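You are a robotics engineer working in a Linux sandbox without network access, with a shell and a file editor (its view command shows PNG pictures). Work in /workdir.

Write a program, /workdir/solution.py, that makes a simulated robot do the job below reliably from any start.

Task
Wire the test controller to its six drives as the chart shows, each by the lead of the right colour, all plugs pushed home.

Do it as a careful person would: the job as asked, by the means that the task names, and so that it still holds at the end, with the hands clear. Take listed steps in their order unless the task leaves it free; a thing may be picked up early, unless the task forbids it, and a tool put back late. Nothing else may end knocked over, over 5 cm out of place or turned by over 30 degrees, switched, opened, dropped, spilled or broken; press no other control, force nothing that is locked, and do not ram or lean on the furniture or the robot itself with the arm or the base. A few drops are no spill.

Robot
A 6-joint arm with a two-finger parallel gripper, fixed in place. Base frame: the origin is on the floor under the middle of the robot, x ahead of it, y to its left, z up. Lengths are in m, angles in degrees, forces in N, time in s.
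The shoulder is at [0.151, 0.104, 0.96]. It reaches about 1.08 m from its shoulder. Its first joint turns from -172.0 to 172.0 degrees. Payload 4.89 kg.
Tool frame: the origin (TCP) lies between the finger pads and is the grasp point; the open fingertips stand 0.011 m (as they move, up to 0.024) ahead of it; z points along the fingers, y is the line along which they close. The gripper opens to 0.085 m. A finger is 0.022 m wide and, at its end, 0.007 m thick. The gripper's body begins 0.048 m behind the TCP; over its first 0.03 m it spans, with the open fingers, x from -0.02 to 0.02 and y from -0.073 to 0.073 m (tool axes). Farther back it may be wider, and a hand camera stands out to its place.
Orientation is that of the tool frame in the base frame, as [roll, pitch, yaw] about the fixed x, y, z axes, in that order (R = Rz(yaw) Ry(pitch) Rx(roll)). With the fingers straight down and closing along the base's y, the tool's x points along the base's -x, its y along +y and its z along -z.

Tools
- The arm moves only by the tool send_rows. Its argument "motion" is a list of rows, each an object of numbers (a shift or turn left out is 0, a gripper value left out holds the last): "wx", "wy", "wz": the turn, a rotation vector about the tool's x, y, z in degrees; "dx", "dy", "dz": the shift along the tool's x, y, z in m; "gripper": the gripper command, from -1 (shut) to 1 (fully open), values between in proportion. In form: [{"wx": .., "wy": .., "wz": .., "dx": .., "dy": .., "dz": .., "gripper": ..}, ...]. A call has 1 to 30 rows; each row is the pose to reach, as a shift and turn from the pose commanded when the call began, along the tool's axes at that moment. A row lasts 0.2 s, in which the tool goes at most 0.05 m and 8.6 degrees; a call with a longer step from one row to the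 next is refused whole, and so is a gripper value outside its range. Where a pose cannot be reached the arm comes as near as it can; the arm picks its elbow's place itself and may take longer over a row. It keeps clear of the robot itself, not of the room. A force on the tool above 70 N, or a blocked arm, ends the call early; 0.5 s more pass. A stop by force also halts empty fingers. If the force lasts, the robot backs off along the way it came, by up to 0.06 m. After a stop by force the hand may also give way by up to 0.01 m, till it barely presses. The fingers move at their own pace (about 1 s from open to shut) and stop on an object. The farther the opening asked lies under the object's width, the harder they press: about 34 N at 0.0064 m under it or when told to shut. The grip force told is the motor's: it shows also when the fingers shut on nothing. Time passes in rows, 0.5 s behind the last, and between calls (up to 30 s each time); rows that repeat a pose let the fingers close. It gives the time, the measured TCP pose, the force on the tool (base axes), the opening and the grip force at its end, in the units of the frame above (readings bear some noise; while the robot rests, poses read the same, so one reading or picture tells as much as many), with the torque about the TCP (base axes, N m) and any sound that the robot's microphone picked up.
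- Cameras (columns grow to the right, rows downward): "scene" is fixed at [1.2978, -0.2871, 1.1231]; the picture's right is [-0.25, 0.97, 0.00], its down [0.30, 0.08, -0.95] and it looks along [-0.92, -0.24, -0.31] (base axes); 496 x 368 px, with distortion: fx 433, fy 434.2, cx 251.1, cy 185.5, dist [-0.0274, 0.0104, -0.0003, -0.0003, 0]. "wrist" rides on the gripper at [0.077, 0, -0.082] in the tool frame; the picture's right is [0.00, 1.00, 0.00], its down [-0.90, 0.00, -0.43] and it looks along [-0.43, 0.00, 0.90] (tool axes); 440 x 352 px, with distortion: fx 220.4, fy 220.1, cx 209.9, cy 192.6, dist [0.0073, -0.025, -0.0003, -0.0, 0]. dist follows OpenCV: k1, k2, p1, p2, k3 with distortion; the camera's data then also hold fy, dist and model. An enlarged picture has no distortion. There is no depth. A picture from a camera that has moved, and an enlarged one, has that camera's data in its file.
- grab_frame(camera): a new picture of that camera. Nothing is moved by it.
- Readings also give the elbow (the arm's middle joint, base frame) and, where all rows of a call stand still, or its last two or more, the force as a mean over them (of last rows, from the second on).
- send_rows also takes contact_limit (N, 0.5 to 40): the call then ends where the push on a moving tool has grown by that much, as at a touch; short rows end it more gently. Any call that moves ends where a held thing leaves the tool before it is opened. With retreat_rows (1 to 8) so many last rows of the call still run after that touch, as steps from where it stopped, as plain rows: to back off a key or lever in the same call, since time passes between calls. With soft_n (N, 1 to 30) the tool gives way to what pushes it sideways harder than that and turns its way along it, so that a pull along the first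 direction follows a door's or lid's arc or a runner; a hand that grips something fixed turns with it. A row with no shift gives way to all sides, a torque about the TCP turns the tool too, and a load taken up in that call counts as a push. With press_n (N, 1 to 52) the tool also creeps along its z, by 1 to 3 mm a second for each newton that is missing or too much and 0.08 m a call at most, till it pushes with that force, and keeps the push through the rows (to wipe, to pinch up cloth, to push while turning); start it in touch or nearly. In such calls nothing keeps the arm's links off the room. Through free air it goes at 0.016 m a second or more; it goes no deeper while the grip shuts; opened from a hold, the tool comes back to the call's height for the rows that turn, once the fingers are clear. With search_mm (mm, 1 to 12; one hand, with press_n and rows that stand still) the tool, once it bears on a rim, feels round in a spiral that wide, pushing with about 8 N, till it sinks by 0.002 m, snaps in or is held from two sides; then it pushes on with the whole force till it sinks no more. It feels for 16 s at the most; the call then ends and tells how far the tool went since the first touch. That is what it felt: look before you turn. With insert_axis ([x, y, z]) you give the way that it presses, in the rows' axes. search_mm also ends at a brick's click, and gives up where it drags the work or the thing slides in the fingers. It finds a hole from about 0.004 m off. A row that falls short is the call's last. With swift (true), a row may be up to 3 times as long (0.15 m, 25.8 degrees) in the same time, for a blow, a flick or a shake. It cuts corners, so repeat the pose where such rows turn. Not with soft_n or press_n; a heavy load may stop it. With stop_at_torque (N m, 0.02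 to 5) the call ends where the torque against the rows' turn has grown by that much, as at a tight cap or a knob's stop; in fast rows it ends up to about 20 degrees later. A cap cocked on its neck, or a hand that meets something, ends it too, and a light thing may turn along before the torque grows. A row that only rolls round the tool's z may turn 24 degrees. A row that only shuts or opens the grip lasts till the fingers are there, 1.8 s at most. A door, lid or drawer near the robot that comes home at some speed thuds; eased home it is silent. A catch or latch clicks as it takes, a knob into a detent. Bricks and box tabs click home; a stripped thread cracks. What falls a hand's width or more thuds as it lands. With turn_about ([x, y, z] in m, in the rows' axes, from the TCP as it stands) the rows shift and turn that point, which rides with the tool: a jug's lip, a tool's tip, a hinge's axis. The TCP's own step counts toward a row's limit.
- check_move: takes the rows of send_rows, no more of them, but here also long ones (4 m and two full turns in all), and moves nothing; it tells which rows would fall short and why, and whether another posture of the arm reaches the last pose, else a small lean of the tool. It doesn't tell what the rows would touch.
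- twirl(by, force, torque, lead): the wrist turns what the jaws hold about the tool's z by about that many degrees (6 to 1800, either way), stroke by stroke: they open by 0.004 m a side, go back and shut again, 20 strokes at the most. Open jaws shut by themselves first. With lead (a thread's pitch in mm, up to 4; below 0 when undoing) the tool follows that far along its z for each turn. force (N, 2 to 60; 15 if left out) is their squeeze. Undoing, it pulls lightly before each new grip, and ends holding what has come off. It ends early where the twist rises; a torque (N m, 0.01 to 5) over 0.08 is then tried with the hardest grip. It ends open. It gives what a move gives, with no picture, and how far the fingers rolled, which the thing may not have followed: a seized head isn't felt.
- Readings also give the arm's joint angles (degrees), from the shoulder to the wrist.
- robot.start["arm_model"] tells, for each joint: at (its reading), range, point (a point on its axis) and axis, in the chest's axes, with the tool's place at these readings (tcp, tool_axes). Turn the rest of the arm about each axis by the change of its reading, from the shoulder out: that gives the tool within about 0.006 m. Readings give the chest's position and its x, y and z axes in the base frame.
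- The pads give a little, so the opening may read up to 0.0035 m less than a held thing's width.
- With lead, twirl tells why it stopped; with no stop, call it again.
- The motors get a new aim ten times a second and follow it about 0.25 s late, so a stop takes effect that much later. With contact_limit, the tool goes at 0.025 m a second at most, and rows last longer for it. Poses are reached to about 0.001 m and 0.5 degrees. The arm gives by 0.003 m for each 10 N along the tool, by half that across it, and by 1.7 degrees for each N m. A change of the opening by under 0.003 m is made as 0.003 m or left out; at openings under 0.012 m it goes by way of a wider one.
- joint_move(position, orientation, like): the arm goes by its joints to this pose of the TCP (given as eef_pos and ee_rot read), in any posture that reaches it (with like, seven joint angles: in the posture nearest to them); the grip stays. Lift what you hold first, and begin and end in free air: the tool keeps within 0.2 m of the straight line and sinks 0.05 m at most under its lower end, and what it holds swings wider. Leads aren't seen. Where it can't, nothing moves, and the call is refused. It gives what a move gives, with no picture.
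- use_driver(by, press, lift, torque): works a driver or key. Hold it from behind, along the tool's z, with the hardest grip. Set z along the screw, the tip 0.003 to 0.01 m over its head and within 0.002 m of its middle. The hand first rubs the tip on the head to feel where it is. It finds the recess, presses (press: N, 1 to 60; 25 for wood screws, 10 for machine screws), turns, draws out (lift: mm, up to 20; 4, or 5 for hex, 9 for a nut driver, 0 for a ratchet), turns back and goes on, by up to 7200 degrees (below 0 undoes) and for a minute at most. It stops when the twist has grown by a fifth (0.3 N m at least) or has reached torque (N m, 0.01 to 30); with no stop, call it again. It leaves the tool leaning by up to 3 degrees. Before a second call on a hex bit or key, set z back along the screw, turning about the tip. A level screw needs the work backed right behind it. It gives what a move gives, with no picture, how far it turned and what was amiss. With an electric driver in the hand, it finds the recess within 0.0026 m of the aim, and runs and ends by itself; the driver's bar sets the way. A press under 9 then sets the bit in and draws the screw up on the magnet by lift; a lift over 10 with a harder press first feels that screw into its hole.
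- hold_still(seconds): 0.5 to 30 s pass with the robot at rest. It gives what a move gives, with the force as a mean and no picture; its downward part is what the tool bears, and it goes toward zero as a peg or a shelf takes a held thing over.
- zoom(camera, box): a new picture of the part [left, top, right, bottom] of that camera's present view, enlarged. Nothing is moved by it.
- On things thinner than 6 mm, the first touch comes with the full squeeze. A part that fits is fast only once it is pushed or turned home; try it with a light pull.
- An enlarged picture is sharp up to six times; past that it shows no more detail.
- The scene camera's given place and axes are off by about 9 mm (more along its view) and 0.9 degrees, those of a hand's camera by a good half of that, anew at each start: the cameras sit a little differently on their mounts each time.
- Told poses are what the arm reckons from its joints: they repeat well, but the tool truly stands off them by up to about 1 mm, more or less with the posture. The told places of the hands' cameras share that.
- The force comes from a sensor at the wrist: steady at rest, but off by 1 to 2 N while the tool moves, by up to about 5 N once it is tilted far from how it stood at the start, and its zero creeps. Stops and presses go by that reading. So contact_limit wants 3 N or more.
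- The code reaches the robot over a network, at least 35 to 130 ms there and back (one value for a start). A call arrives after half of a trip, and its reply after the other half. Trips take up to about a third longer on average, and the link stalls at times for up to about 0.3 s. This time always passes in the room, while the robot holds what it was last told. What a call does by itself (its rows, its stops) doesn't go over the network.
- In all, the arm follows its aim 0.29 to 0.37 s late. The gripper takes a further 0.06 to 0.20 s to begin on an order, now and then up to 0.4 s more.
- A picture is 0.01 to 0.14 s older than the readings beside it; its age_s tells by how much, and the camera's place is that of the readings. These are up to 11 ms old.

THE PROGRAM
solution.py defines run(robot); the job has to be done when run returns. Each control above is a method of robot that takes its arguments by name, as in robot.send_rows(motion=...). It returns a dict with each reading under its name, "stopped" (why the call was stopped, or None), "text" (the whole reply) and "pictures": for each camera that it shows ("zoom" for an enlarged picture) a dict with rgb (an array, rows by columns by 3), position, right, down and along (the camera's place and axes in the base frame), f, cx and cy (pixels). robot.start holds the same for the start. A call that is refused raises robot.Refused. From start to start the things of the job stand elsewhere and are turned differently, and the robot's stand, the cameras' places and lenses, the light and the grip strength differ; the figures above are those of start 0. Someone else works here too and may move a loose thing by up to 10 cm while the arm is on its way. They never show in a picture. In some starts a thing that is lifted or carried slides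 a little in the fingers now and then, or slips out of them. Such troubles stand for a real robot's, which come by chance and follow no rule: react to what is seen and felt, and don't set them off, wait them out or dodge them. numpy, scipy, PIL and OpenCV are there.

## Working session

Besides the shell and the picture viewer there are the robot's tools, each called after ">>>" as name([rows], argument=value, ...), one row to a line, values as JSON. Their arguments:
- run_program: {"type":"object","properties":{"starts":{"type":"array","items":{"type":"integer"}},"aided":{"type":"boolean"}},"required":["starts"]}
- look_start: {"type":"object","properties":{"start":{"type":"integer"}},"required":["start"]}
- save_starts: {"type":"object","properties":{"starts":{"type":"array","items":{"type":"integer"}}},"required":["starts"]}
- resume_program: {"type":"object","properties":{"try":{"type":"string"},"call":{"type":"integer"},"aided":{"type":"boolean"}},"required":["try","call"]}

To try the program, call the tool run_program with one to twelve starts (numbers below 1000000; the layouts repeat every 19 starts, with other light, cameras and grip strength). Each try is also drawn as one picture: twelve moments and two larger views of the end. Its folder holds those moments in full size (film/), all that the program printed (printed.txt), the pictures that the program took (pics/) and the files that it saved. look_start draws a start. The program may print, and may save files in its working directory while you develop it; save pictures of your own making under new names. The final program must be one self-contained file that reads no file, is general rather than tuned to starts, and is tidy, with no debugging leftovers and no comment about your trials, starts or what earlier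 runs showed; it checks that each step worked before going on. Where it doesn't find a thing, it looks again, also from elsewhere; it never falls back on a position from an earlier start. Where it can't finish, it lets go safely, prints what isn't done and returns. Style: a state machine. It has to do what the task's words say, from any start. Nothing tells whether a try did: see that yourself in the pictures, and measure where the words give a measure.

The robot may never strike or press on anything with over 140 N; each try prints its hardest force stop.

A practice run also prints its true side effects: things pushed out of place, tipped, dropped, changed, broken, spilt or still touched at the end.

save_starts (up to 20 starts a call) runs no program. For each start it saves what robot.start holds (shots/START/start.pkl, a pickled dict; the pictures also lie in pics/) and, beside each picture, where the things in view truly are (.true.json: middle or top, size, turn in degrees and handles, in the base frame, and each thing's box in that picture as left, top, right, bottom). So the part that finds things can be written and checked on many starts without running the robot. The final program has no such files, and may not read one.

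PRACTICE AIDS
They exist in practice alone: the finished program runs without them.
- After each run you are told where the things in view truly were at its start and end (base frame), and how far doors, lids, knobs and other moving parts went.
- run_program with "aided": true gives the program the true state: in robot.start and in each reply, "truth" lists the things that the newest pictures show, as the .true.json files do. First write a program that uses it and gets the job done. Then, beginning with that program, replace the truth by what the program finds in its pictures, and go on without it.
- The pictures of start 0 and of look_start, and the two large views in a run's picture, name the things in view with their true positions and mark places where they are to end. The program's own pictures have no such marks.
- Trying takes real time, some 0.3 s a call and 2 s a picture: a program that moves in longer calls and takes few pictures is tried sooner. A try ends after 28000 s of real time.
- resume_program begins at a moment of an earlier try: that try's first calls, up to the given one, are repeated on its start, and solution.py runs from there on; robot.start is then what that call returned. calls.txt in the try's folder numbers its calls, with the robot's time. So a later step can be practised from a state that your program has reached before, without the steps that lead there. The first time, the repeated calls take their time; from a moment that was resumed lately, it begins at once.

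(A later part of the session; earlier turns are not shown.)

>>> run_program(starts=[1038,1043,1041,1029,1032,1034,1036,1037,1040,1042,1044,1031])

```text
start 1038: the program ran to its end; ended at 755 s after 360 calls; force stops 0; side effects: none; picture: runs/026_start1038/film.png
truly, at the start (base frame, m): red lead middle [0.555, -0.37, 0.743]; red plug middle [0.612, -0.468, 0.748], turned -163.0 degrees; red plug middle [0.562, -0.484, 0.748], turned -163.0 degrees; green lead middle [0.202, -0.357, 0.745]; green plug middle [0.278, -0.441, 0.748], turned -150.0 degrees; green plug middle [0.234, -0.466, 0.748], turned -152.0 degrees; yellow lead middle [0.476, -0.365, 0.743]; yellow plug middle [0.496, -0.477, 0.748], turned 177.0 degrees; yellow plug middle [0.444, -0.474, 0.748], turned 177.0 degrees; orange lead middle [0.146, -0.386, 0.745]; orange plug middle [0.112, -0.496, 0.748], turned 149.0 degrees; orange plug middle [0.069, -0.468, 0.748], turned 149.0 degrees; purple lead middle [0.751, -0.38, 0.743]; purple plug middle [0.799, -0.483, 0.748], turned -168.0 degrees; purple plug middle [0.748, -0.493, 0.748], turned -168.0 degrees; white lead middle [0.332, -0.348, 0.743]
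truly, at the end (base frame, m): red lead middle [0.671, -0.471, 0.758]; red plug middle [0.8, -0.555, 0.776], turned -180.0 degrees; red plug middle [0.543, -0.555, 0.776], turned 180.0 degrees; green lead middle [0.581, -0.471, 0.765]; green plug middle [0.715, -0.555, 0.776], turned -180.0 degrees; green plug middle [0.453, -0.555, 0.776], turned 180.0 degrees; yellow lead middle [0.496, -0.477, 0.758]; yellow plug middle [0.63, -0.555, 0.776], turned -180.0 degrees; yellow plug middle [0.363, -0.555, 0.776], turned 180.0 degrees; orange lead middle [0.361, -0.479, 0.761]; orange plug middle [0.497, -0.555, 0.776], turned 0.0 degrees; orange plug middle [0.23, -0.555, 0.776], turned 180.0 degrees; purple lead middle [0.276, -0.474, 0.757]; purple plug middle [0.407, -0.555, 0.776], turned -180.0 degrees; purple plug middle [0.145, -0.555, 0.776], turned 180.0 degrees; white lead middle [0.188, -0.471, 0.758]
real 1335 s; filled 12 home 12 picks 15 troubles 0 t 755.4

start 1043: the program ran to its end; ended at 715 s after 356 calls; force stops 0; side effects: none; picture: runs/026_start1043/film.png
truly, at the start (base frame, m): red lead middle [0.516, -0.34, 0.743]; red plug middle [0.576, -0.437, 0.748], turned -161.0 degrees; red plug middle [0.527, -0.453, 0.748], turned -161.0 degrees; green lead middle [0.174, -0.38, 0.746]; green plug middle [0.238, -0.476, 0.748], turned -158.0 degrees; green plug middle [0.194, -0.489, 0.748], turned -157.0 degrees; yellow lead middle [0.369, -0.362, 0.743]; yellow plug middle [0.435, -0.457, 0.748], turned -156.0 degrees; yellow plug middle [0.39, -0.471, 0.748], turned -157.0 degrees; orange lead middle [0.091, -0.354, 0.746]; orange plug middle [0.063, -0.461, 0.748], turned 152.0 degrees; orange plug middle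 [0.014, -0.44, 0.748], turned 153.0 degrees; purple lead middle [0.604, -0.369, 0.743]; purple plug middle [0.675, -0.458, 0.748], turned -155.0 degrees; purple plug middle [0.627, -0.48, 0.748], turned -155.0 degrees; white lead middle [0.327, -0.404, 0.749]
truly, at the end (base frame, m): red lead middle [0.62, -0.471, 0.758]; red plug middle [0.75, -0.555, 0.776], turned -180.0 degrees; red plug middle [0.493, -0.555, 0.776], turned 180.0 degrees; green lead middle [0.533, -0.472, 0.759]; green plug middle [0.665, -0.555, 0.776], turned -180.0 degrees; green plug middle [0.403, -0.555, 0.776], turned 179.0 degrees; yellow lead middle [0.446, -0.476, 0.759]; yellow plug middle [0.58, -0.555, 0.776], turned -180.0 degrees; yellow plug middle [0.313, -0.555, 0.776], turned 180.0 degrees; orange lead middle [0.318, -0.477, 0.762]; orange plug middle [0.447, -0.555, 0.776], turned -179.0 degrees; orange plug middle [0.18, -0.555, 0.776], turned 179.0 degrees; purple lead middle [0.227, -0.474, 0.757]; purple plug middle [0.357, -0.555, 0.776], turned -180.0 degrees; purple plug middle [0.095, -0.555, 0.776], turned 180.0 degrees; white lead middle [0.144, -0.471, 0.763]
real 1283 s; filled 12 home 12 picks 15 troubles 1 t 715.2

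start 1041: the program ran to its end; ended at 719 s after 345 calls; force stops 0; side effects: none; picture: runs/026_start1041/film.png
truly, at the start (base frame, m): red lead middle [0.56, -0.317, 0.743]; red plug middle [0.59, -0.427, 0.748], turned -178.0 degrees; red plug middle [0.538, -0.428, 0.748], turned -178.0 degrees; green lead middle [0.288, -0.391, 0.743]; green plug middle [0.325, -0.499, 0.748], turned -174.0 degrees; green plug middle [0.274, -0.504, 0.748], turned -174.0 degrees; yellow lead middle [0.571, -0.43, 0.748]; yellow plug middle [0.631, -0.526, 0.748], turned 168.0 degrees; yellow plug middle [0.58, -0.516, 0.748], turned 168.0 degrees; orange lead middle [0.149, -0.398, 0.743]; orange plug middle [0.202, -0.498, 0.748], turned -165.0 degrees; orange plug middle [0.152, -0.511, 0.748], turned -165.0 degrees; purple lead middle [0.774, -0.351, 0.743]; purple plug middle [0.809, -0.458, 0.748], turned -175.0 degrees; purple plug middle [0.757, -0.463, 0.748], turned -175.0 degrees; white lead middle [0.4, -0.4, 0.743]
truly, at the end (base frame, m): red lead middle [0.723, -0.471, 0.758]; red plug middle [0.85, -0.555, 0.776], turned -180.0 degrees; red plug middle [0.593, -0.555, 0.776], turned 180.0 degrees; green lead middle [0.632, -0.472, 0.762]; green plug middle [0.765, -0.555, 0.776], turned -180.0 degrees; yellow lead middle [0.55, -0.486, 0.763]; yellow plug middle [0.413, -0.555, 0.776], turned 0.0 degrees; yellow plug middle [0.68, -0.555, 0.776], turned 180.0 degrees; orange lead middle [0.415, -0.474, 0.765]; orange plug middle [0.28, -0.555, 0.776], turned 180.0 degrees; purple lead middle [0.327, -0.473, 0.761]; purple plug middle [0.195, -0.555, 0.776], turned 179.0 degrees; white lead middle [0.238, -0.472, 0.757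]; white plug middle [0.367, -0.555, 0.777], turned -179.0 degrees; white plug middle [0.11, -0.555, 0.776], turned 180.0 degrees
real 1222 s; filled 12 home 12 picks 15 troubles 0 t 719.1

start 1029: the program ran to its end; ended at 948 s after 503 calls; force stops 0; side effects: none; picture: runs/026_start1029/film.png
truly, at the start (base frame, m): red lead middle [0.625, -0.354, 0.744]; red plug middle [0.615, -0.467, 0.748], turned 165.0 degrees; red plug middle [0.576, -0.455, 0.748], turned 168.0 degrees; green lead middle [0.193, -0.455, 0.743]; green plug middle [0.266, -0.538, 0.748], turned -153.0 degrees; green plug middle [0.223, -0.567, 0.748], turned -155.0 degrees; yellow lead middle [0.445, -0.43, 0.743]; yellow plug middle [0.51, -0.526, 0.748], turned -156.0 degrees; yellow plug middle [0.461, -0.54, 0.748], turned -159.0 degrees; orange lead middle [0.108, -0.462, 0.748]; orange plug middle [0.146, -0.567, 0.748], turned 25.0 degrees; orange plug middle [0.101, -0.565, 0.748], turned -11.0 degrees; purple lead middle [0.7, -0.352, 0.744]; purple plug middle [0.76, -0.448, 0.748], turned -160.0 degrees; purple plug middle [0.71, -0.466, 0.748], turned -163.0 degrees; white lead middle [0.358, -0.401, 0.743]
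truly, at the end (base frame, m): red lead middle [0.672, -0.521, 0.763]; red plug middle [0.543, -0.605, 0.776], turned 0.0 degrees; red plug middle [0.8, -0.605, 0.776], turned 0.0 degrees; green lead middle [0.584, -0.522, 0.762]; green plug middle [0.715, -0.605, 0.776], turned 180.0 degrees; green plug middle [0.453, -0.605, 0.776], turned 180.0 degrees; yellow lead middle [0.501, -0.524, 0.757]; yellow plug middle [0.363, -0.605, 0.776], turned 178.0 degrees; orange lead middle [0.364, -0.526, 0.763]; orange plug middle [0.23, -0.605, 0.775], turned 2.0 degrees; orange plug middle [0.497, -0.605, 0.776], turned 0.0 degrees; purple lead middle [0.273, -0.527, 0.76]; purple plug middle [0.408, -0.604, 0.777], turned -180.0 degrees; purple plug middle [0.145, -0.605, 0.776], turned 180.0 degrees; white lead middle [0.188, -0.522, 0.757]; white plug middle [0.317, -0.605, 0.776], turned -180.0 degrees
real 1615 s; filled 12 home 12 picks 21 troubles 5 t 947.9

start 1032: the program ran to its end; ended at 53 s after 34 calls; force stops 0; side effects: none; picture: runs/026_start1032/film.png
truly, at the start (base frame, m): red lead middle [0.469, -0.317, 0.743]; red plug middle [0.525, -0.417, 0.748], turned -164.0 degrees; red plug middle [0.475, -0.431, 0.748], turned -164.0 degrees; green lead middle [0.142, -0.349, 0.743]; green plug middle [0.178, -0.457, 0.748], turned -175.0 degrees; green plug middle [0.126, -0.462, 0.748], turned -175.0 degrees; yellow lead middle [0.351, -0.391, 0.743]; yellow plug middle [0.385, -0.5, 0.748], turned -176.0 degrees; yellow plug middle [0.333, -0.503, 0.748], turned -176.0 degrees; orange lead middle [0.01, -0.309, 0.743]; orange plug middle [0.057, -0.412, 0.748], turned -169.0 degrees; orange plug middle [0.006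, -0.422, 0.748], turned -169.0 degrees; purple lead middle [0.662, -0.395, 0.743]; purple plug middle [0.652, -0.508, 0.748], turned 161.0 degrees; purple plug middle [0.603, -0.491, 0.748], turned 161.0 degrees; white lead middle [0.224, -0.399, 0.743]
truly, at the end (base frame, m): red lead middle [0.469, -0.317, 0.743]; red plug middle [0.525, -0.417, 0.748], turned -164.0 degrees; red plug middle [0.475, -0.431, 0.748], turned -164.0 degrees; green lead middle [0.142, -0.349, 0.743]; green plug middle [0.178, -0.457, 0.748], turned -175.0 degrees; green plug middle [0.126, -0.462, 0.748], turned -175.0 degrees; yellow lead middle [0.351, -0.391, 0.743]; yellow plug middle [0.385, -0.5, 0.748], turned -176.0 degrees; yellow plug middle [0.333, -0.503, 0.748], turned -176.0 degrees; orange lead middle [0.01, -0.309, 0.743]; orange plug middle [0.057, -0.412, 0.748], turned -169.0 degrees; orange plug middle [0.006, -0.422, 0.748], turned -169.0 degrees; purple lead middle [0.662, -0.395, 0.743]; purple plug middle [0.652, -0.508, 0.748], turned 161.0 degrees; purple plug middle [0.603, -0.491, 0.748], turned 161.0 degrees; white lead middle [0.224, -0.399, 0.743]
real 66 s; filled 0 home 0 picks 0 troubles 3 t 53.1

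start 1034: the program ran to its end; ended at 723 s after 347 calls; force stops 0; side effects: none; picture: runs/026_start1034/film.png
truly, at the start (base frame, m): red lead middle [0.738, -0.402, 0.743]; red plug middle [0.717, -0.514, 0.748], turned 156.0 degrees; red plug middle [0.669, -0.493, 0.748], turned 156.0 degrees; green lead middle [0.343, -0.326, 0.743]; green plug middle [0.405, -0.423, 0.748], turned -158.0 degrees; green plug middle [0.357, -0.436, 0.748], turned -160.0 degrees; yellow lead middle [0.601, -0.355, 0.743]; yellow plug middle [0.619, -0.467, 0.748], turned 176.0 degrees; yellow plug middle [0.567, -0.463, 0.748], turned 176.0 degrees; orange lead middle [0.263, -0.364, 0.743]; orange plug middle [0.259, -0.478, 0.748], turned 167.0 degrees; orange plug middle [0.21, -0.463, 0.748], turned 163.0 degrees; purple lead middle [0.854, -0.396, 0.743]; purple plug middle [0.915, -0.491, 0.748], turned -161.0 degrees; purple plug middle [0.866, -0.509, 0.748], turned -161.0 degrees; white lead middle [0.471, -0.382, 0.743]
truly, at the end (base frame, m): red lead middle [0.771, -0.47, 0.76]; red plug middle [0.9, -0.554, 0.776], turned 180.0 degrees; red plug middle [0.643, -0.555, 0.776], turned 180.0 degrees; green lead middle [0.683, -0.473, 0.758]; green plug middle [0.815, -0.555, 0.776], turned -180.0 degrees; green plug middle [0.553, -0.555, 0.776], turned 180.0 degrees; yellow lead middle [0.597, -0.477, 0.757]; yellow plug middle [0.73, -0.555, 0.776], turned -180.0 degrees; yellow plug middle [0.463, -0.555, 0.776], turned 180.0 degrees; orange lead middle [0.465, -0.476, 0.758]; orange plug middle [0.597, -0.555, 0.776], turned -180.0 degrees; orange plug middle [0.33, -0.554, 0.777], turned 179.0 degrees; purple lead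 middle [0.376, -0.472, 0.76]; purple plug middle [0.508, -0.555, 0.776], turned 180.0 degrees; purple plug middle [0.245, -0.555, 0.775], turned 180.0 degrees; white lead middle [0.289, -0.471, 0.759]
real 1232 s; filled 12 home 12 picks 15 troubles 0 t 722.6

start 1036: the program ran to its end; ended at 671 s after 319 calls; force stops 0; side effects: none; picture: runs/026_start1036/film.png
truly, at the start (base frame, m): red lead middle [0.521, -0.433, 0.743]; red plug middle [0.56, -0.54, 0.748], turned -173.0 degrees; red plug middle [0.508, -0.546, 0.748], turned -173.0 degrees; green lead middle [0.144, -0.456, 0.743]; green plug middle [0.172, -0.566, 0.748], turned -179.0 degrees; green plug middle [0.12, -0.567, 0.748], turned -179.0 degrees; yellow lead middle [0.419, -0.468, 0.743]; yellow plug middle [0.406, -0.58, 0.748], turned 160.0 degrees; yellow plug middle [0.357, -0.563, 0.748], turned 160.0 degrees; orange lead middle [0.08, -0.404, 0.743]; orange plug middle [0.078, -0.517, 0.748], turned 166.0 degrees; orange plug middle [0.028, -0.504, 0.748], turned 166.0 degrees; purple lead middle [0.647, -0.453, 0.743]; purple plug middle [0.653, -0.567, 0.748], turned 170.0 degrees; purple plug middle [0.602, -0.557, 0.748], turned 170.0 degrees; white lead middle [0.231, -0.501, 0.743]
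truly, at the end (base frame, m): red lead middle [0.572, -0.571, 0.758]; red plug middle [0.7, -0.655, 0.776], turned -180.0 degrees; red plug middle [0.443, -0.655, 0.776], turned 180.0 degrees; green lead middle [0.485, -0.572, 0.76]; green plug middle [0.615, -0.655, 0.776], turned -180.0 degrees; green plug middle [0.353, -0.655, 0.776], turned 179.0 degrees; yellow lead middle [0.397, -0.576, 0.757]; yellow plug middle [0.53, -0.655, 0.776], turned -180.0 degrees; yellow plug middle [0.263, -0.655, 0.776], turned 180.0 degrees; orange lead middle [0.264, -0.574, 0.763]; orange plug middle [0.398, -0.655, 0.776], turned -180.0 degrees; orange plug middle [0.13, -0.655, 0.776], turned 180.0 degrees; purple lead middle [0.176, -0.574, 0.76]; purple plug middle [0.307, -0.655, 0.777], turned -179.0 degrees; purple plug middle [0.045, -0.655, 0.776], turned 180.0 degrees; white lead middle [0.087, -0.572, 0.757]
real 1163 s; filled 12 home 12 picks 13 troubles 0 t 671.3

start 1037: the program ran to its end; ended at 703 s after 328 calls; force stops 0; side effects: none; picture: runs/026_start1037/film.png
truly, at the start (base frame, m): red lead middle [0.496, -0.462, 0.743]; red plug middle [0.544, -0.566, 0.748], turned -164.0 degrees; red plug middle [0.503, -0.572, 0.748], turned -163.0 degrees; green lead middle [0.14, -0.398, 0.745]; green plug middle [0.137, -0.519, 0.748], turned 167.0 degrees; green plug middle [0.092, -0.491, 0.748], turned 172.0 degrees; yellow lead middle [0.415, -0.417, 0.743]; yellow plug middle [0.43, -0.529, 0.748], turned 174.0 degrees; yellow plug middle [0.379, -0.524, 0.748], turned 174.0 degrees; orange lead middle [0.071, -0.394, 0.744]; orange plug middle [0.041, -0.493, 0.748], turned 146.0 degrees; orange plug middle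 [-0.009, -0.485, 0.748], turned 149.0 degrees; purple lead middle [0.605, -0.44, 0.743]; purple plug middle [0.684, -0.518, 0.748], turned -146.0 degrees; purple plug middle [0.643, -0.548, 0.748], turned -151.0 degrees; white lead middle [0.248, -0.393, 0.743]
truly, at the end (base frame, m): red lead middle [0.571, -0.52, 0.759]; red plug middle [0.7, -0.605, 0.776], turned 180.0 degrees; red plug middle [0.443, -0.605, 0.776], turned 180.0 degrees; green lead middle [0.483, -0.523, 0.758]; green plug middle [0.615, -0.605, 0.776], turned -180.0 degrees; green plug middle [0.353, -0.605, 0.776], turned 180.0 degrees; yellow lead middle [0.396, -0.526, 0.757]; yellow plug middle [0.53, -0.605, 0.776], turned -180.0 degrees; yellow plug middle [0.263, -0.605, 0.776], turned 180.0 degrees; orange lead middle [0.264, -0.525, 0.76]; orange plug middle [0.397, -0.605, 0.776], turned -179.0 degrees; orange plug middle [0.13, -0.605, 0.776], turned 180.0 degrees; purple lead middle [0.176, -0.524, 0.761]; purple plug middle [0.308, -0.605, 0.776], turned 180.0 degrees; purple plug middle [0.045, -0.605, 0.776], turned 180.0 degrees; white lead middle [0.087, -0.522, 0.756]
real 1290 s; filled 12 home 12 picks 14 troubles 0 t 702.9

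start 1040: the program ran to its end; ended at 665 s after 325 calls; force stops 0; side effects: none; picture: runs/026_start1040/film.png
truly, at the start (base frame, m): red lead middle [0.689, -0.392, 0.743]; red plug middle [0.715, -0.503, 0.748], turned 180.0 degrees; red plug middle [0.663, -0.502, 0.748], turned 180.0 degrees; green lead middle [0.215, -0.449, 0.746]; green plug middle [0.289, -0.533, 0.748], turned -150.0 degrees; green plug middle [0.244, -0.559, 0.748], turned -150.0 degrees; yellow lead middle [0.577, -0.409, 0.743]; yellow plug middle [0.547, -0.519, 0.748], turned 151.0 degrees; yellow plug middle [0.502, -0.494, 0.748], turned 151.0 degrees; orange lead middle [0.264, -0.342, 0.743]; orange plug middle [0.289, -0.452, 0.748], turned 179.0 degrees; orange plug middle [0.237, -0.451, 0.748], turned 179.0 degrees; purple lead middle [0.791, -0.363, 0.743]; purple plug middle [0.808, -0.475, 0.748], turned 175.0 degrees; purple plug middle [0.756, -0.471, 0.748], turned 175.0 degrees; white lead middle [0.387, -0.445, 0.743]
truly, at the end (base frame, m): red lead middle [0.721, -0.52, 0.757]; red plug middle [0.85, -0.604, 0.776], turned -180.0 degrees; red plug middle [0.593, -0.604, 0.776], turned 180.0 degrees; green lead middle [0.633, -0.522, 0.759]; green plug middle [0.765, -0.604, 0.776], turned 180.0 degrees; green plug middle [0.503, -0.605, 0.776], turned 180.0 degrees; yellow lead middle [0.546, -0.526, 0.758]; yellow plug middle [0.68, -0.605, 0.776], turned -180.0 degrees; yellow plug middle [0.413, -0.605, 0.776], turned 180.0 degrees; orange lead middle [0.415, -0.525, 0.76]; orange plug middle [0.547, -0.605, 0.776], turned -180.0 degrees; orange plug middle [0.28, -0.605, 0.776], turned -180.0 degrees; purple lead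 middle [0.328, -0.523, 0.761]; purple plug middle [0.457, -0.605, 0.776], turned -180.0 degrees; purple plug middle [0.195, -0.605, 0.776], turned -180.0 degrees; white lead middle [0.237, -0.522, 0.756]
real 1153 s; filled 12 home 12 picks 12 troubles 0 t 665.3

start 1042: the program ran to its end; ended at 786 s after 372 calls; force stops 0; side effects: none; picture: runs/026_start1042/film.png
truly, at the start (base frame, m): red lead middle [0.567, -0.493, 0.743]; red plug middle [0.601, -0.601, 0.748], turned -175.0 degrees; red plug middle [0.549, -0.605, 0.748], turned -175.0 degrees; green lead middle [0.233, -0.502, 0.743]; green plug middle [0.227, -0.615, 0.748], turned 164.0 degrees; green plug middle [0.177, -0.601, 0.748], turned 164.0 degrees; yellow lead middle [0.429, -0.495, 0.745]; yellow plug middle [0.474, -0.597, 0.748], turned -169.0 degrees; yellow plug middle [0.424, -0.61, 0.748], turned -170.0 degrees; orange lead middle [0.021, -0.498, 0.743]; orange plug middle [0.07, -0.601, 0.748], turned -168.0 degrees; orange plug middle [0.019, -0.611, 0.748], turned -168.0 degrees; purple lead middle [0.792, -0.509, 0.743]; purple plug middle [0.769, -0.62, 0.748], turned 154.0 degrees; purple plug middle [0.722, -0.598, 0.748], turned 155.0 degrees; white lead middle [0.385, -0.482, 0.745]
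truly, at the end (base frame, m): red lead middle [0.622, -0.571, 0.757]; red plug middle [0.75, -0.655, 0.776], turned -180.0 degrees; red plug middle [0.493, -0.655, 0.776], turned 180.0 degrees; green lead middle [0.533, -0.574, 0.758]; green plug middle [0.665, -0.655, 0.776], turned 180.0 degrees; green plug middle [0.403, -0.655, 0.776], turned 179.0 degrees; yellow lead middle [0.448, -0.577, 0.768]; yellow plug middle [0.313, -0.655, 0.776], turned 180.0 degrees; yellow plug middle [0.58, -0.655, 0.776], turned 0.0 degrees; orange lead middle [0.314, -0.573, 0.767]; orange plug middle [0.447, -0.655, 0.776], turned -180.0 degrees; orange plug middle [0.18, -0.655, 0.776], turned 180.0 degrees; purple lead middle [0.227, -0.574, 0.759]; purple plug middle [0.357, -0.655, 0.776], turned -179.0 degrees; purple plug middle [0.095, -0.655, 0.776], turned 180.0 degrees; white lead middle [0.142, -0.574, 0.763]
real 1330 s; filled 12 home 12 picks 17 troubles 1 t 785.7

start 1044: the program ran to its end; ended at 679 s after 323 calls; force stops 0; side effects: none; picture: runs/026_start1044/film.png
truly, at the start (base frame, m): red lead middle [0.653, -0.48, 0.743]; red plug middle [0.625, -0.59, 0.748], turned 152.0 degrees; red plug middle [0.579, -0.566, 0.748], turned 152.0 degrees; green lead middle [0.16, -0.458, 0.744]; green plug middle [0.25, -0.53, 0.748], turned -137.0 degrees; green plug middle [0.203, -0.561, 0.748], turned -144.0 degrees; yellow lead middle [0.484, -0.445, 0.743]; yellow plug middle [0.517, -0.553, 0.748], turned -177.0 degrees; yellow plug middle [0.465, -0.557, 0.748], turned -177.0 degrees; orange lead middle [0.168, -0.486, 0.745]; orange plug middle [0.142, -0.596, 0.748], turned 153.0 degrees; orange plug middle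 [0.098, -0.574, 0.748], turned 151.0 degrees; purple lead middle [0.79, -0.504, 0.743]; purple plug middle [0.759, -0.613, 0.748], turned 151.0 degrees; purple plug middle [0.714, -0.588, 0.748], turned 151.0 degrees; white lead middle [0.295, -0.486, 0.743]
truly, at the end (base frame, m): red lead middle [0.671, -0.571, 0.758]; red plug middle [0.8, -0.655, 0.776], turned -179.0 degrees; red plug middle [0.543, -0.655, 0.776], turned 180.0 degrees; green lead middle [0.582, -0.572, 0.763]; green plug middle [0.715, -0.655, 0.776], turned 180.0 degrees; green plug middle [0.453, -0.655, 0.776], turned 180.0 degrees; yellow lead middle [0.496, -0.576, 0.759]; yellow plug middle [0.63, -0.655, 0.776], turned -180.0 degrees; yellow plug middle [0.363, -0.655, 0.776], turned 180.0 degrees; orange lead middle [0.363, -0.575, 0.761]; orange plug middle [0.497, -0.655, 0.776], turned -180.0 degrees; orange plug middle [0.23, -0.655, 0.776], turned 180.0 degrees; purple lead middle [0.276, -0.574, 0.758]; purple plug middle [0.407, -0.655, 0.776], turned -179.0 degrees; purple plug middle [0.145, -0.655, 0.776], turned 180.0 degrees; white lead middle [0.188, -0.572, 0.757]
real 1197 s; filled 12 home 12 picks 14 troubles 0 t 678.6

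start 1031: the program ran to its end; ended at 672 s after 328 calls; force stops 0; side effects: none; picture: runs/026_start1031/film.png
truly, at the start (base frame, m): red lead middle [0.356, 0.669, 0.743]; red plug middle [0.469, 0.676, 0.748], turned -100.0 degrees; red plug middle [0.461, 0.625, 0.748], turned -100.0 degrees; green lead middle [0.309, 0.245, 0.743]; green plug middle [0.401, 0.312, 0.748], turned -67.0 degrees; green plug middle [0.421, 0.264, 0.748], turned -67.0 degrees; yellow lead middle [0.335, 0.542, 0.743]; yellow plug middle [0.447, 0.556, 0.748], turned -96.0 degrees; yellow plug middle [0.441, 0.504, 0.748], turned -96.0 degrees; orange lead middle [0.352, 0.155, 0.743]; orange plug middle [0.461, 0.188, 0.748], turned -87.0 degrees; orange plug middle [0.464, 0.136, 0.748], turned -87.0 degrees; purple lead middle [0.348, 0.824, 0.743]; purple plug middle [0.459, 0.849, 0.748], turned -91.0 degrees; purple plug middle [0.458, 0.797, 0.748], turned -91.0 degrees; white lead middle [0.329, 0.412, 0.743]
truly, at the end (base frame, m): red lead middle [0.421, 0.72, 0.758]; red plug middle [0.505, 0.85, 0.776], turned -90.0 degrees; red plug middle [0.505, 0.593, 0.776], turned -90.0 degrees; green lead middle [0.422, 0.633, 0.762]; green plug middle [0.505, 0.765, 0.776], turned -90.0 degrees; green plug middle [0.505, 0.503, 0.776], turned -90.0 degrees; yellow lead middle [0.426, 0.545, 0.759]; orange lead middle [0.425, 0.413, 0.762]; orange plug middle [0.505, 0.547, 0.776], turned -90.0 degrees; purple lead middle [0.424, 0.327, 0.758]; purple plug middle [0.505, 0.195, 0.776], turned -90.0 degrees; white plug middle [0.505, 0.11, 0.776], turned -90.0 degrees
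real 1224 s; filled 12 home 12 picks 14 troubles 0 t 671.7
```

```bash
cd /workdir && ls runs | tail -15 && cat runs/026_start1032/log.txt | head -80 && ls runs/026_start1032 runs/026_start1032/pics | head -60
```

```text
025_start927
025_start929
025_start930
026_start1029
026_start1031
026_start1032
026_start1034
026_start1036
026_start1037
026_start1038
026_start1040
026_start1041
026_start1042
026_start1043
026_start1044
state find_controller
   #1 t=3.5 send n=14  p=[0.4472, -0.3167, 1.2201] r=[179.8, -0.1, 140.6] F=[0.5, -0.2, -0.2] gap=0.0853  
   #2 grab_frame
   #3 t=7.2 send n=11  p=[0.3124, -0.4904, 0.9222] r=[179.9, 15.4, 90.1] F=[0.4, -0.5, 0.5] gap=0.0853  
   #4 grab_frame
state calibrate
   #5 t=9.8 send n=8  p=[0.2672, -0.4882, 0.8772] r=[179.9, 34.8, 124.8] F=[1.0, -0.2, 1.7] gap=0.0853  
   #6 grab_frame
   #7 t=13.4 send n=13  p=[0.3746, -0.4987, 0.8787] r=[-179.7, 35.0, 54.9] F=[-0.6, 0.5, 0.6] gap=0.0853  
   #8 grab_frame
   #9 t=16.2 send n=9  p=[0.33, -0.5078, 0.8671] r=[179.9, 0.3, 89.7] F=[0.2, 0.0, 0.1] gap=0.0853  
   #10 grab_frame
Row(origin=array([ 0.3286, -0.5704,  0.7413]), heading=np.float64(-90.1724430521914)) [ 0.0094 -0.0003  0.0117 -0.0033  0.0046 -0.0001] 1.7782445259857385
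calibrate: the looks at the ports don't agree
state recover
state find_controller
   #11 t=20.2 send n=15  p=[0.5057, -0.2314, 1.2214] r=[179.7, -0.2, 152.6] F=[0.1, -0.4, -0.1] gap=0.0853  
   #12 grab_frame
   #13 t=23.0 send n=7  p=[0.3659, -0.396, 1.2201] r=[-179.8, -0.1, 128.0] F=[0.2, 0.2, 0.1] gap=0.0853  
   #14 grab_frame
   #15 t=26.2 send n=9  p=[0.3268, -0.4778, 0.9216] r=[179.9, 14.9, 89.4] F=[-0.2, 0.0, 0.0] gap=0.0853  
   #16 grab_frame
state calibrate
   #17 t=28.7 send n=8  p=[0.2685, -0.4878, 0.8773] r=[179.9, 34.8, 124.9] F=[0.4, -0.8, 1.9] gap=0.0853  
   #18 grab_frame
   #19 t=32.3 send n=13  p=[0.3751, -0.499, 0.8782] r=[179.8, 35.0, 54.7] F=[-0.5, 0.8, 0.3] gap=0.0853  
   #20 grab_frame
   #21 t=35.1 send n=9  p=[0.3304, -0.5077, 0.8688] r=[179.9, 0.0, 89.7] F=[0.6, 0.5, 0.0] gap=0.0853  
   #22 grab_frame
Row(origin=array([ 0.3288, -0.5704,  0.741 ]), heading=np.float64(-90.32116145454785)) [ 0.0097 -0.0005  0.0119 -0.0034  0.0043  0.0021] 1.736576160992031
calibrate: the looks at the ports don't agree
state recover
state find_controller
   #23 t=38.3 send n=11  p=[0.3738, -0.3897, 1.2196] r=[-180.0, -0.2, 128.7] F=[-0.2, -0.5, -0.4] gap=0.0853  
   #24 grab_frame
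   #25 t=41.4 send n=9  p=[0.3208, -0.4782, 0.9213] r=[180.0, 14.9, 90.9] F=[0.3, -0.5, 0.6] gap=0.0853  
   #26 grab_frame
state calibrate
   #27 t=43.8 send n=7  p=[0.2667, -0.4889, 0.8779] r=[-179.9, 34.9, 124.7] F=[0.9, -1.0, 2.0] gap=0.0853  
   #28 grab_frame
   #29 t=47.4 send n=13  p=[0.3753, -0.4985, 0.8786] r=[179.7, 35.2, 55.0] F=[0.3, 0.8, 0.6] gap=0.0853  
   #30 grab_frame
   #31 t=50.2 send n=9  p=[0.3299, -0.5086, 0.8683] r=[-179.9, -0.2, 89.6] F=[0.1, 0.1, 0.0] gap=0.0853  
   #32 grab_frame
Row(origin=array([ 0.3289, -0.5704,  0.741 ]), heading=np.float64(-90.30700489817829)) [ 0.0101 -0.0008  0.012  -0.0049  0.0028  0.0015] 1.557218594800362
calibrate: the looks at the ports don't agree
state recover
state finish
   #33 t=51.4 send n=1  p=[0.3298, -0.5086, 0.8685] r=[-179.9, -0.2, 89.6] F=[0.22, 0.23, 0.03] gap=0.0853  
   #34 t=53.1 send n=5  p=[0.3301, -0.5083, 0.9908] r=[-179.9, -0.1, 89.6] F=[-0.6, 0.2, 0.2] gap=0.0853  
Not done: the controller, its drives or the chart couldn't be made out.
filled 0 home 0 picks 0 troubles 3 t 53.1
runs/026_start1032:
calls.txt
film
film.png
log.txt
pics
printed.txt
rec.pkl
solution.py

runs/026_start1032/pics:
000_scene.json
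000_scene.png
000_wrist.json
000_wrist.png
002_wrist.json
002_wrist.png
005_wrist.json
005_wrist.png
007_wrist.json
007_wrist.png
010_wrist.json
010_wrist.png
012_wrist.json
012_wrist.png
015_wrist.json
015_wrist.png
017_wrist.json
017_wrist.png
020_wrist.json
020_wrist.png
022_wrist.json
022_wrist.png
025_wrist.json
025_wrist.png
027_wrist.json
027_wrist.png
030_wrist.json
030_wrist.png
032_wrist.json
032_wrist.png
035_wrist.json
035_wrist.png
037_wrist.json
037_wrist.png
040_wrist.json
040_wrist.png
```

```bash
cd /workdir && wc -l src/*.py && cat src/f_job.py | sed -n 1,260p
```

```text
   344 src/a_base.py
   113 src/b_row.py
    91 src/b_text.py
   311 src/c_plug.py
   270 src/d_bench.py
   139 src/e_plan.py
   742 src/f_job.py
    43 src/t_collect.py
    38 src/z_dev.py
  2091 total


# --------------------------------------------------------------------------------------- job

CARRY_HEIGHT = 0.095        # of a held plug over the bench
STANDOFF = 0.017            # of its tip from the socket while it is lined up
PIN_LENGTH = PLUG_TIP - PLUG_SHOULDER
HANG_HEIGHT = 0.35          # a lead that is held by one plug hangs down this far,
HANG_BACK = 0.09            # and its other plug hangs this far behind the held one
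MOST_PICKS = 45
MOST_FREEINGS = 10
MOST_TROUBLES = 40


class Job:
    """A state machine: each state is a method that does one step, checks it and returns the next state."""

    def __init__(self, robot):
        self.robot = robot
        self.arm = Arm(robot)
        self.row = self.bench = None
        self.sightings, self.drives, self.sockets = [], [], []
        self.overview = self.edges = self.spots = self.top_view = None
        self.loose, self.doubtful = [], []
        self.colour = self.spotted = self.plug = self.grasp = None
        self.source = self.socket = self.landing = self.hole = None
        self.held = self.as_taken = None
        self.putting_down = False
        self.aim_offset, self.pad_middle = np.zeros(3), 0.0
        self.starts = self.picks = self.pushes = self.troubles = 0
        self.failures, self.pinched_places, self.trail = [], [], []
        self.caught = set()
        self.freeings, self.rested = Counter(), {colour: [] for colour in COLOURS}

    def run(self, state):
        while state is not None:
            print("state", state.__name__)  # DEV
            try:
                state = state()
            except (Trouble, self.robot.Refused, ValueError, IndexError) as trouble:
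                if not isinstance(trouble, (Trouble, self.robot.Refused)): print(traceback.format_exc())  # DEV
                print(f"{state.__name__}: {trouble}")
                self.troubles += 1
                state = self.recover if self.troubles < MOST_TROUBLES else self.finish

    # Helpers

    @property
    def seated(self):
        return [socket.seated_plug(self.row) for socket in self.sockets if socket.filled and socket is not self.source]

    @property
    def anchor(self):
        """Where the cord of the lead in hand leaves its seated plug, if it has one."""
        return next((plug.along(PLUG_REAR) for plug in self.seated if plug.colour == self.colour), None)

    @property
    def unfinished(self):
        return [colour for colour in COLOURS if self.open_ends(colour) and self.freeings[colour] < MOST_FREEINGS]

    def mates(self, colour, plug):
        """The loose plugs of a lead, other than the one that lies nearest to `plug`."""
        plugs = [other for other in self.loose if other.colour == colour]
        if plug is not None:
            plugs = sorted(plugs, key=lambda other: np.linalg.norm(other.centre - plug.centre))[1:]
        return plugs

    def ends(self, colour):
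        return [socket for socket in self.sockets if socket.colour == colour]

    def open_ends(self, colour):
        return [socket for socket in self.ends(colour) if not socket.filled]

    def failed_entries(self, plug):
        """Where the fingers came down in the failed tries at a plug that lies at this place."""
        return [entry for place, entry in self.failures if np.linalg.norm(place - plug.centre) < 0.012]

    def lookout(self, azimuth):
        """A pose high above everything that looks down and away from the robot."""
        place = self.arm.pivots[0] + 0.5 * level(azimuth)
        return np.r_[place[:2], USUAL_BENCH_HEIGHT + 0.48], hand_axes(azimuth)

    def swing_to(self, azimuth):
        now = self.arm.azimuth(self.arm.place)
        angles = np.linspace(now, azimuth, int(abs(azimuth - now) / 30) + 2)[1:]
        self.arm.move(*(self.lookout(angle) for angle in angles if self.arm.reaches(*self.lookout(angle))),
                      opening=FULL_OPENING)

    def face_row(self, left, spin, pitch, distance, height):
        """Put the camera at a distance from a point of the row, facing it; nearer the middle if the reach needs it."""
        heading = self.row.heading + spin
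        for share in (1.0, 0.9, 0.8, 0.65, 0.5):
            camera = self.row.point(share * left, 0, height) - distance * level(heading)
            place, axes = self.arm.camera_pose(camera, hand_axes(heading, pitch))
            axes = self.arm.lean_to_reach(place, axes)
            if self.arm.reaches(place, axes):
                break
        self.arm.move((place, axes))

    def map_bench(self, views, least):
        """Map the bench and list its loose plugs; tells whether each unfinished lead shows one."""
        row = self.row
        grid = patch(row.point(0, 0.2, PLUG_RADIUS), row.left, row.inward, 0.52, 0.2, 0.001)
        self.overview = BenchMap(views, grid, 0.001, row, self.seated, self.bench)
        self.edges = self.overview.edge_distance()
        self.loose = [plug for colour in self.unfinished
                      for plug in self.overview.plugs(colour, least)[:len(self.open_ends(colour))]]
        for plug in self.loose: print("  loose", plug.colour, row.local(plug.centre), round(wrap(heading_of(plug.axis) - row.heading)), round(plug.score, 2))  # DEV
        return {plug.colour for plug in self.loose} == set(self.unfinished)

    def held_plug(self):
        centre, axis = self.held
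        return Plug(self.colour, self.arm.place + self.arm.axes @ centre, self.arm.axes @ axis)

    def grips_plug(self):
        return 0.0125 < self.arm.gap < 0.0178

    def carry_through(self, *goals, step):
        self.arm.move(*goals, step=step)
        if not self.grips_plug():
            raise Trouble("the plug has slipped")

    def draw_through(self, *goals):
        """Carry the plug slowly where its cord may catch; tells whether it got through."""
        arm = self.arm
        poses = [(arm.place, arm.axes), *arm.path(goals, 0.02)]
        stopped = arm.follow(poses[1:], contact_limit=7)
        passed = int(np.argmin([np.linalg.norm(place - arm.place) for place, _ in poses]))
        self.trail = poses[:max(passed, 1)]
        if not self.grips_plug():
            raise Trouble("the plug has slipped")
        if not stopped and np.linalg.norm(poses[-1][0] - arm.place) > 0.02:
            raise Trouble("a move fell short")
        return not stopped

    def raised(self, height):
        """The hand's pose with the held plug straight up at a height over the bench."""
        place = self.arm.place + (height - self.row.local(self.held_plug().centre)[2]) * UP
        return place, self.arm.lean_to_reach(place, self.arm.axes)

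    def rolled_pose(self, centre, roll):
        """The pose that holds the plug level at `centre`, facing the row, with the hand rolled round it."""
        held_centre, held_axis = self.held
        side = unit(np.cross(held_axis, [0, 0, 1.0]))
        axes = hand_axes(self.row.heading, 0, roll) @ np.array([-held_axis, side, np.cross(-held_axis, side)])
        return centre - axes @ held_centre, axes

    def pose_for_plug(self, centre, also_ahead=0.0):
        """Such a pose, rolled no more than the reach needs."""
        for roll in sorted(range(-44, 45, 4), key=abs):
            place, axes = self.rolled_pose(centre, roll)
            if all(self.arm.reaches(place + ahead * self.row.inward, axes) for ahead in {0.0, also_ahead}):
                return place, axes
        raise Trouble("a pose of the plug is out of reach")

    def note_hold(self, plug):
        """Work out how the plug sits in the fingers from how it lay; tells whether a picture bears that out."""
        arm = self.arm
        height = self.row.local(plug.centre)[2] - PLUG_RADIUS
        if abs(height) < 0.0013 and abs(plug.axis[2]) < 0.06:
            plug = Plug(plug.colour, plug.centre - height * UP, level(heading_of(plug.axis)))
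        centre = (plug.centre - arm.place) @ arm.axes
        self.held = np.array([centre[0], self.pad_middle, centre[2]]), unit(plug.axis @ arm.axes * [1, 0, 1])
        self.as_taken = None
        return self.measure_held() is not None

    def measure_held(self):
        """Follow any slide of the plug since it was taken; returns the picture, or None if that isn't clear."""
        arm = self.arm
        view = arm.look(self.held_plug().along(0.012), 3.1)
        seen = fit_held_plug(view, self.held_plug(), arm.axes)
        now = np.array([seen.centre - arm.place, seen.axis]) @ arm.axes
        across_sight = np.cross(unit(seen.centre - view.place) @ arm.axes, [0, 1.0, 0])

        def differs(change, slack):
            shifts = change[0] + np.array([[PLUG_REAR], [PLUG_TIP]]) * change[1]
            return np.abs(shifts @ across_sight).max() > slack or np.abs(shifts[:, ::2]).max() > 3 * slack

        surprise = differs(now - self.held, 0.0025)
        if seen.score < (0.72 if surprise else 0.6):
            print("  unclear hold", round(seen.score, 2), surprise)  # DEV
            return None
        if self.as_taken is None:
            self.as_taken = now if surprise else np.array(self.held), now
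        pose, measure = self.as_taken
        centre, axis = pose + (now - measure) * differs(now - measure, 0.0009)
        before = self.held  # DEV
        if seen.score > 0.8:
            self.pad_middle = now[0, 1]
        self.held = np.array([centre[0], self.pad_middle, centre[2]]), unit(axis * [1, 0, 1])
        print("  held", self.held, round(seen.score, 2), "was", before, "seen", now[0], now[1])  # DEV
        if differs(now - measure, 0.0009): print("  slid", np.round(1000 * (now - measure)[0], 1), round(np.degrees((now - measure)[1, 2])))  # DEV
        return view

    def depth(self):
        """How far the held plug's tip is inside the plane of the sockets."""
        return -self.row.local(self.held_plug().along(PLUG_TIP))[1]

    def draw_back(self):
        """Draw the held plug straight back from the row, to where it is lined up."""
        self.carry_through((self.arm.place - (self.depth() + STANDOFF) * self.row.inward, self.arm.axes), step=0.004)

    # States that find out what is to be done

    def find_controller(self):
        arm = self.arm
        self.starts += 1
        hint = busy_point(View(self.robot.start["pictures"]["scene"]))
        first = arm.azimuth(arm.place if hint is None else hint) + (0, 12, -12)[self.starts - 1]
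        for swing in (0, -25, 25, -55, 55, -90, 90, -125, 125):
            if abs(first + swing) > 150 or not arm.reaches(*self.lookout(first + swing)):
                continue
            self.swing_to(first + swing)
            self.row = spot_controller(arm.look(), arm.pivots[0])
            if self.row is None:
                continue
            self.face_row(0, 0, 15, 0.19, 0.24)
            view = arm.look()
            pixels = find_ports(view, self.row)
            if pixels is not None:
                self.sightings = [(view, np.arange(6), pixels)]
                self.row, _, error = fit_row(self.sightings, self.row)
                if error < 0.5:
                    return self.calibrate
        raise Trouble("the controller isn't found")

    def calibrate(self):
        """Look at the ports from several sides; that fixes both the row and how the camera sits on the hand."""
        for look in ((0, 35, 35, 0.2, 0.15), (0, -35, 35, 0.2, 0.15), (0, 0, 0, 0.14, 0.21)):
            self.face_row(*look)
            view = self.arm.look()
            found = [find_socket(view, self.row.point(left, 0, PORT_HEIGHT), self.row, 0.013) for left in PORT_OFFSETS]
            ports = [index for index, place in enumerate(found) if place is not None]
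            if len(ports) < 3:
                raise Trouble("the ports aren't seen")
            self.sightings.append((view, np.array(ports), view.project([found[index] for index in ports])))
            self.row, self.arm.fix, error = fit_row(self.sightings, self.row)
        print(self.row, self.arm.fix, error)  # DEV
        if error > 0.4:
            raise Trouble("the looks at the ports don't agree")
        self.bench = bench_colour(view.rgb, np.median(view.rgb, axis=(0, 1)))
        self.spots = spots_on_bench(self.arm, self.row)
        return self.read_drives

    def read_drives(self):
        """Find the drives' sockets and names; lying far out along the row, the sockets also tell its heading best."""
        self.drives = []
        for side in (1, -1):
            for left, distance, height in ((0.285, 0.17, 0.2), (0.24, 0.22, 0.2), (0.31, 0.22, 0.16)):
                self.face_row(side * left, 0, 15, distance, height)
                found = find_drives(self.arm.look(self.row.point(side * 0.285, 0, 0.04), 1.5), self.row, side)
                print("  drives", [round(float(self.row.local(place)[0]), 4) for place, _ in found])  # DEV
                if len(found) == 3:
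                    break
            else:
                raise Trouble("the drives aren't found")
            self.drives += found
        left, out, _ = self.row.local([place for place, _ in self.drives]).T
        self.row = Row(self.row.origin, self.row.heading + np.degrees(left @ out / (left @ left)))
        print("Row2", self.row, self.arm.fix)  # DEV
```

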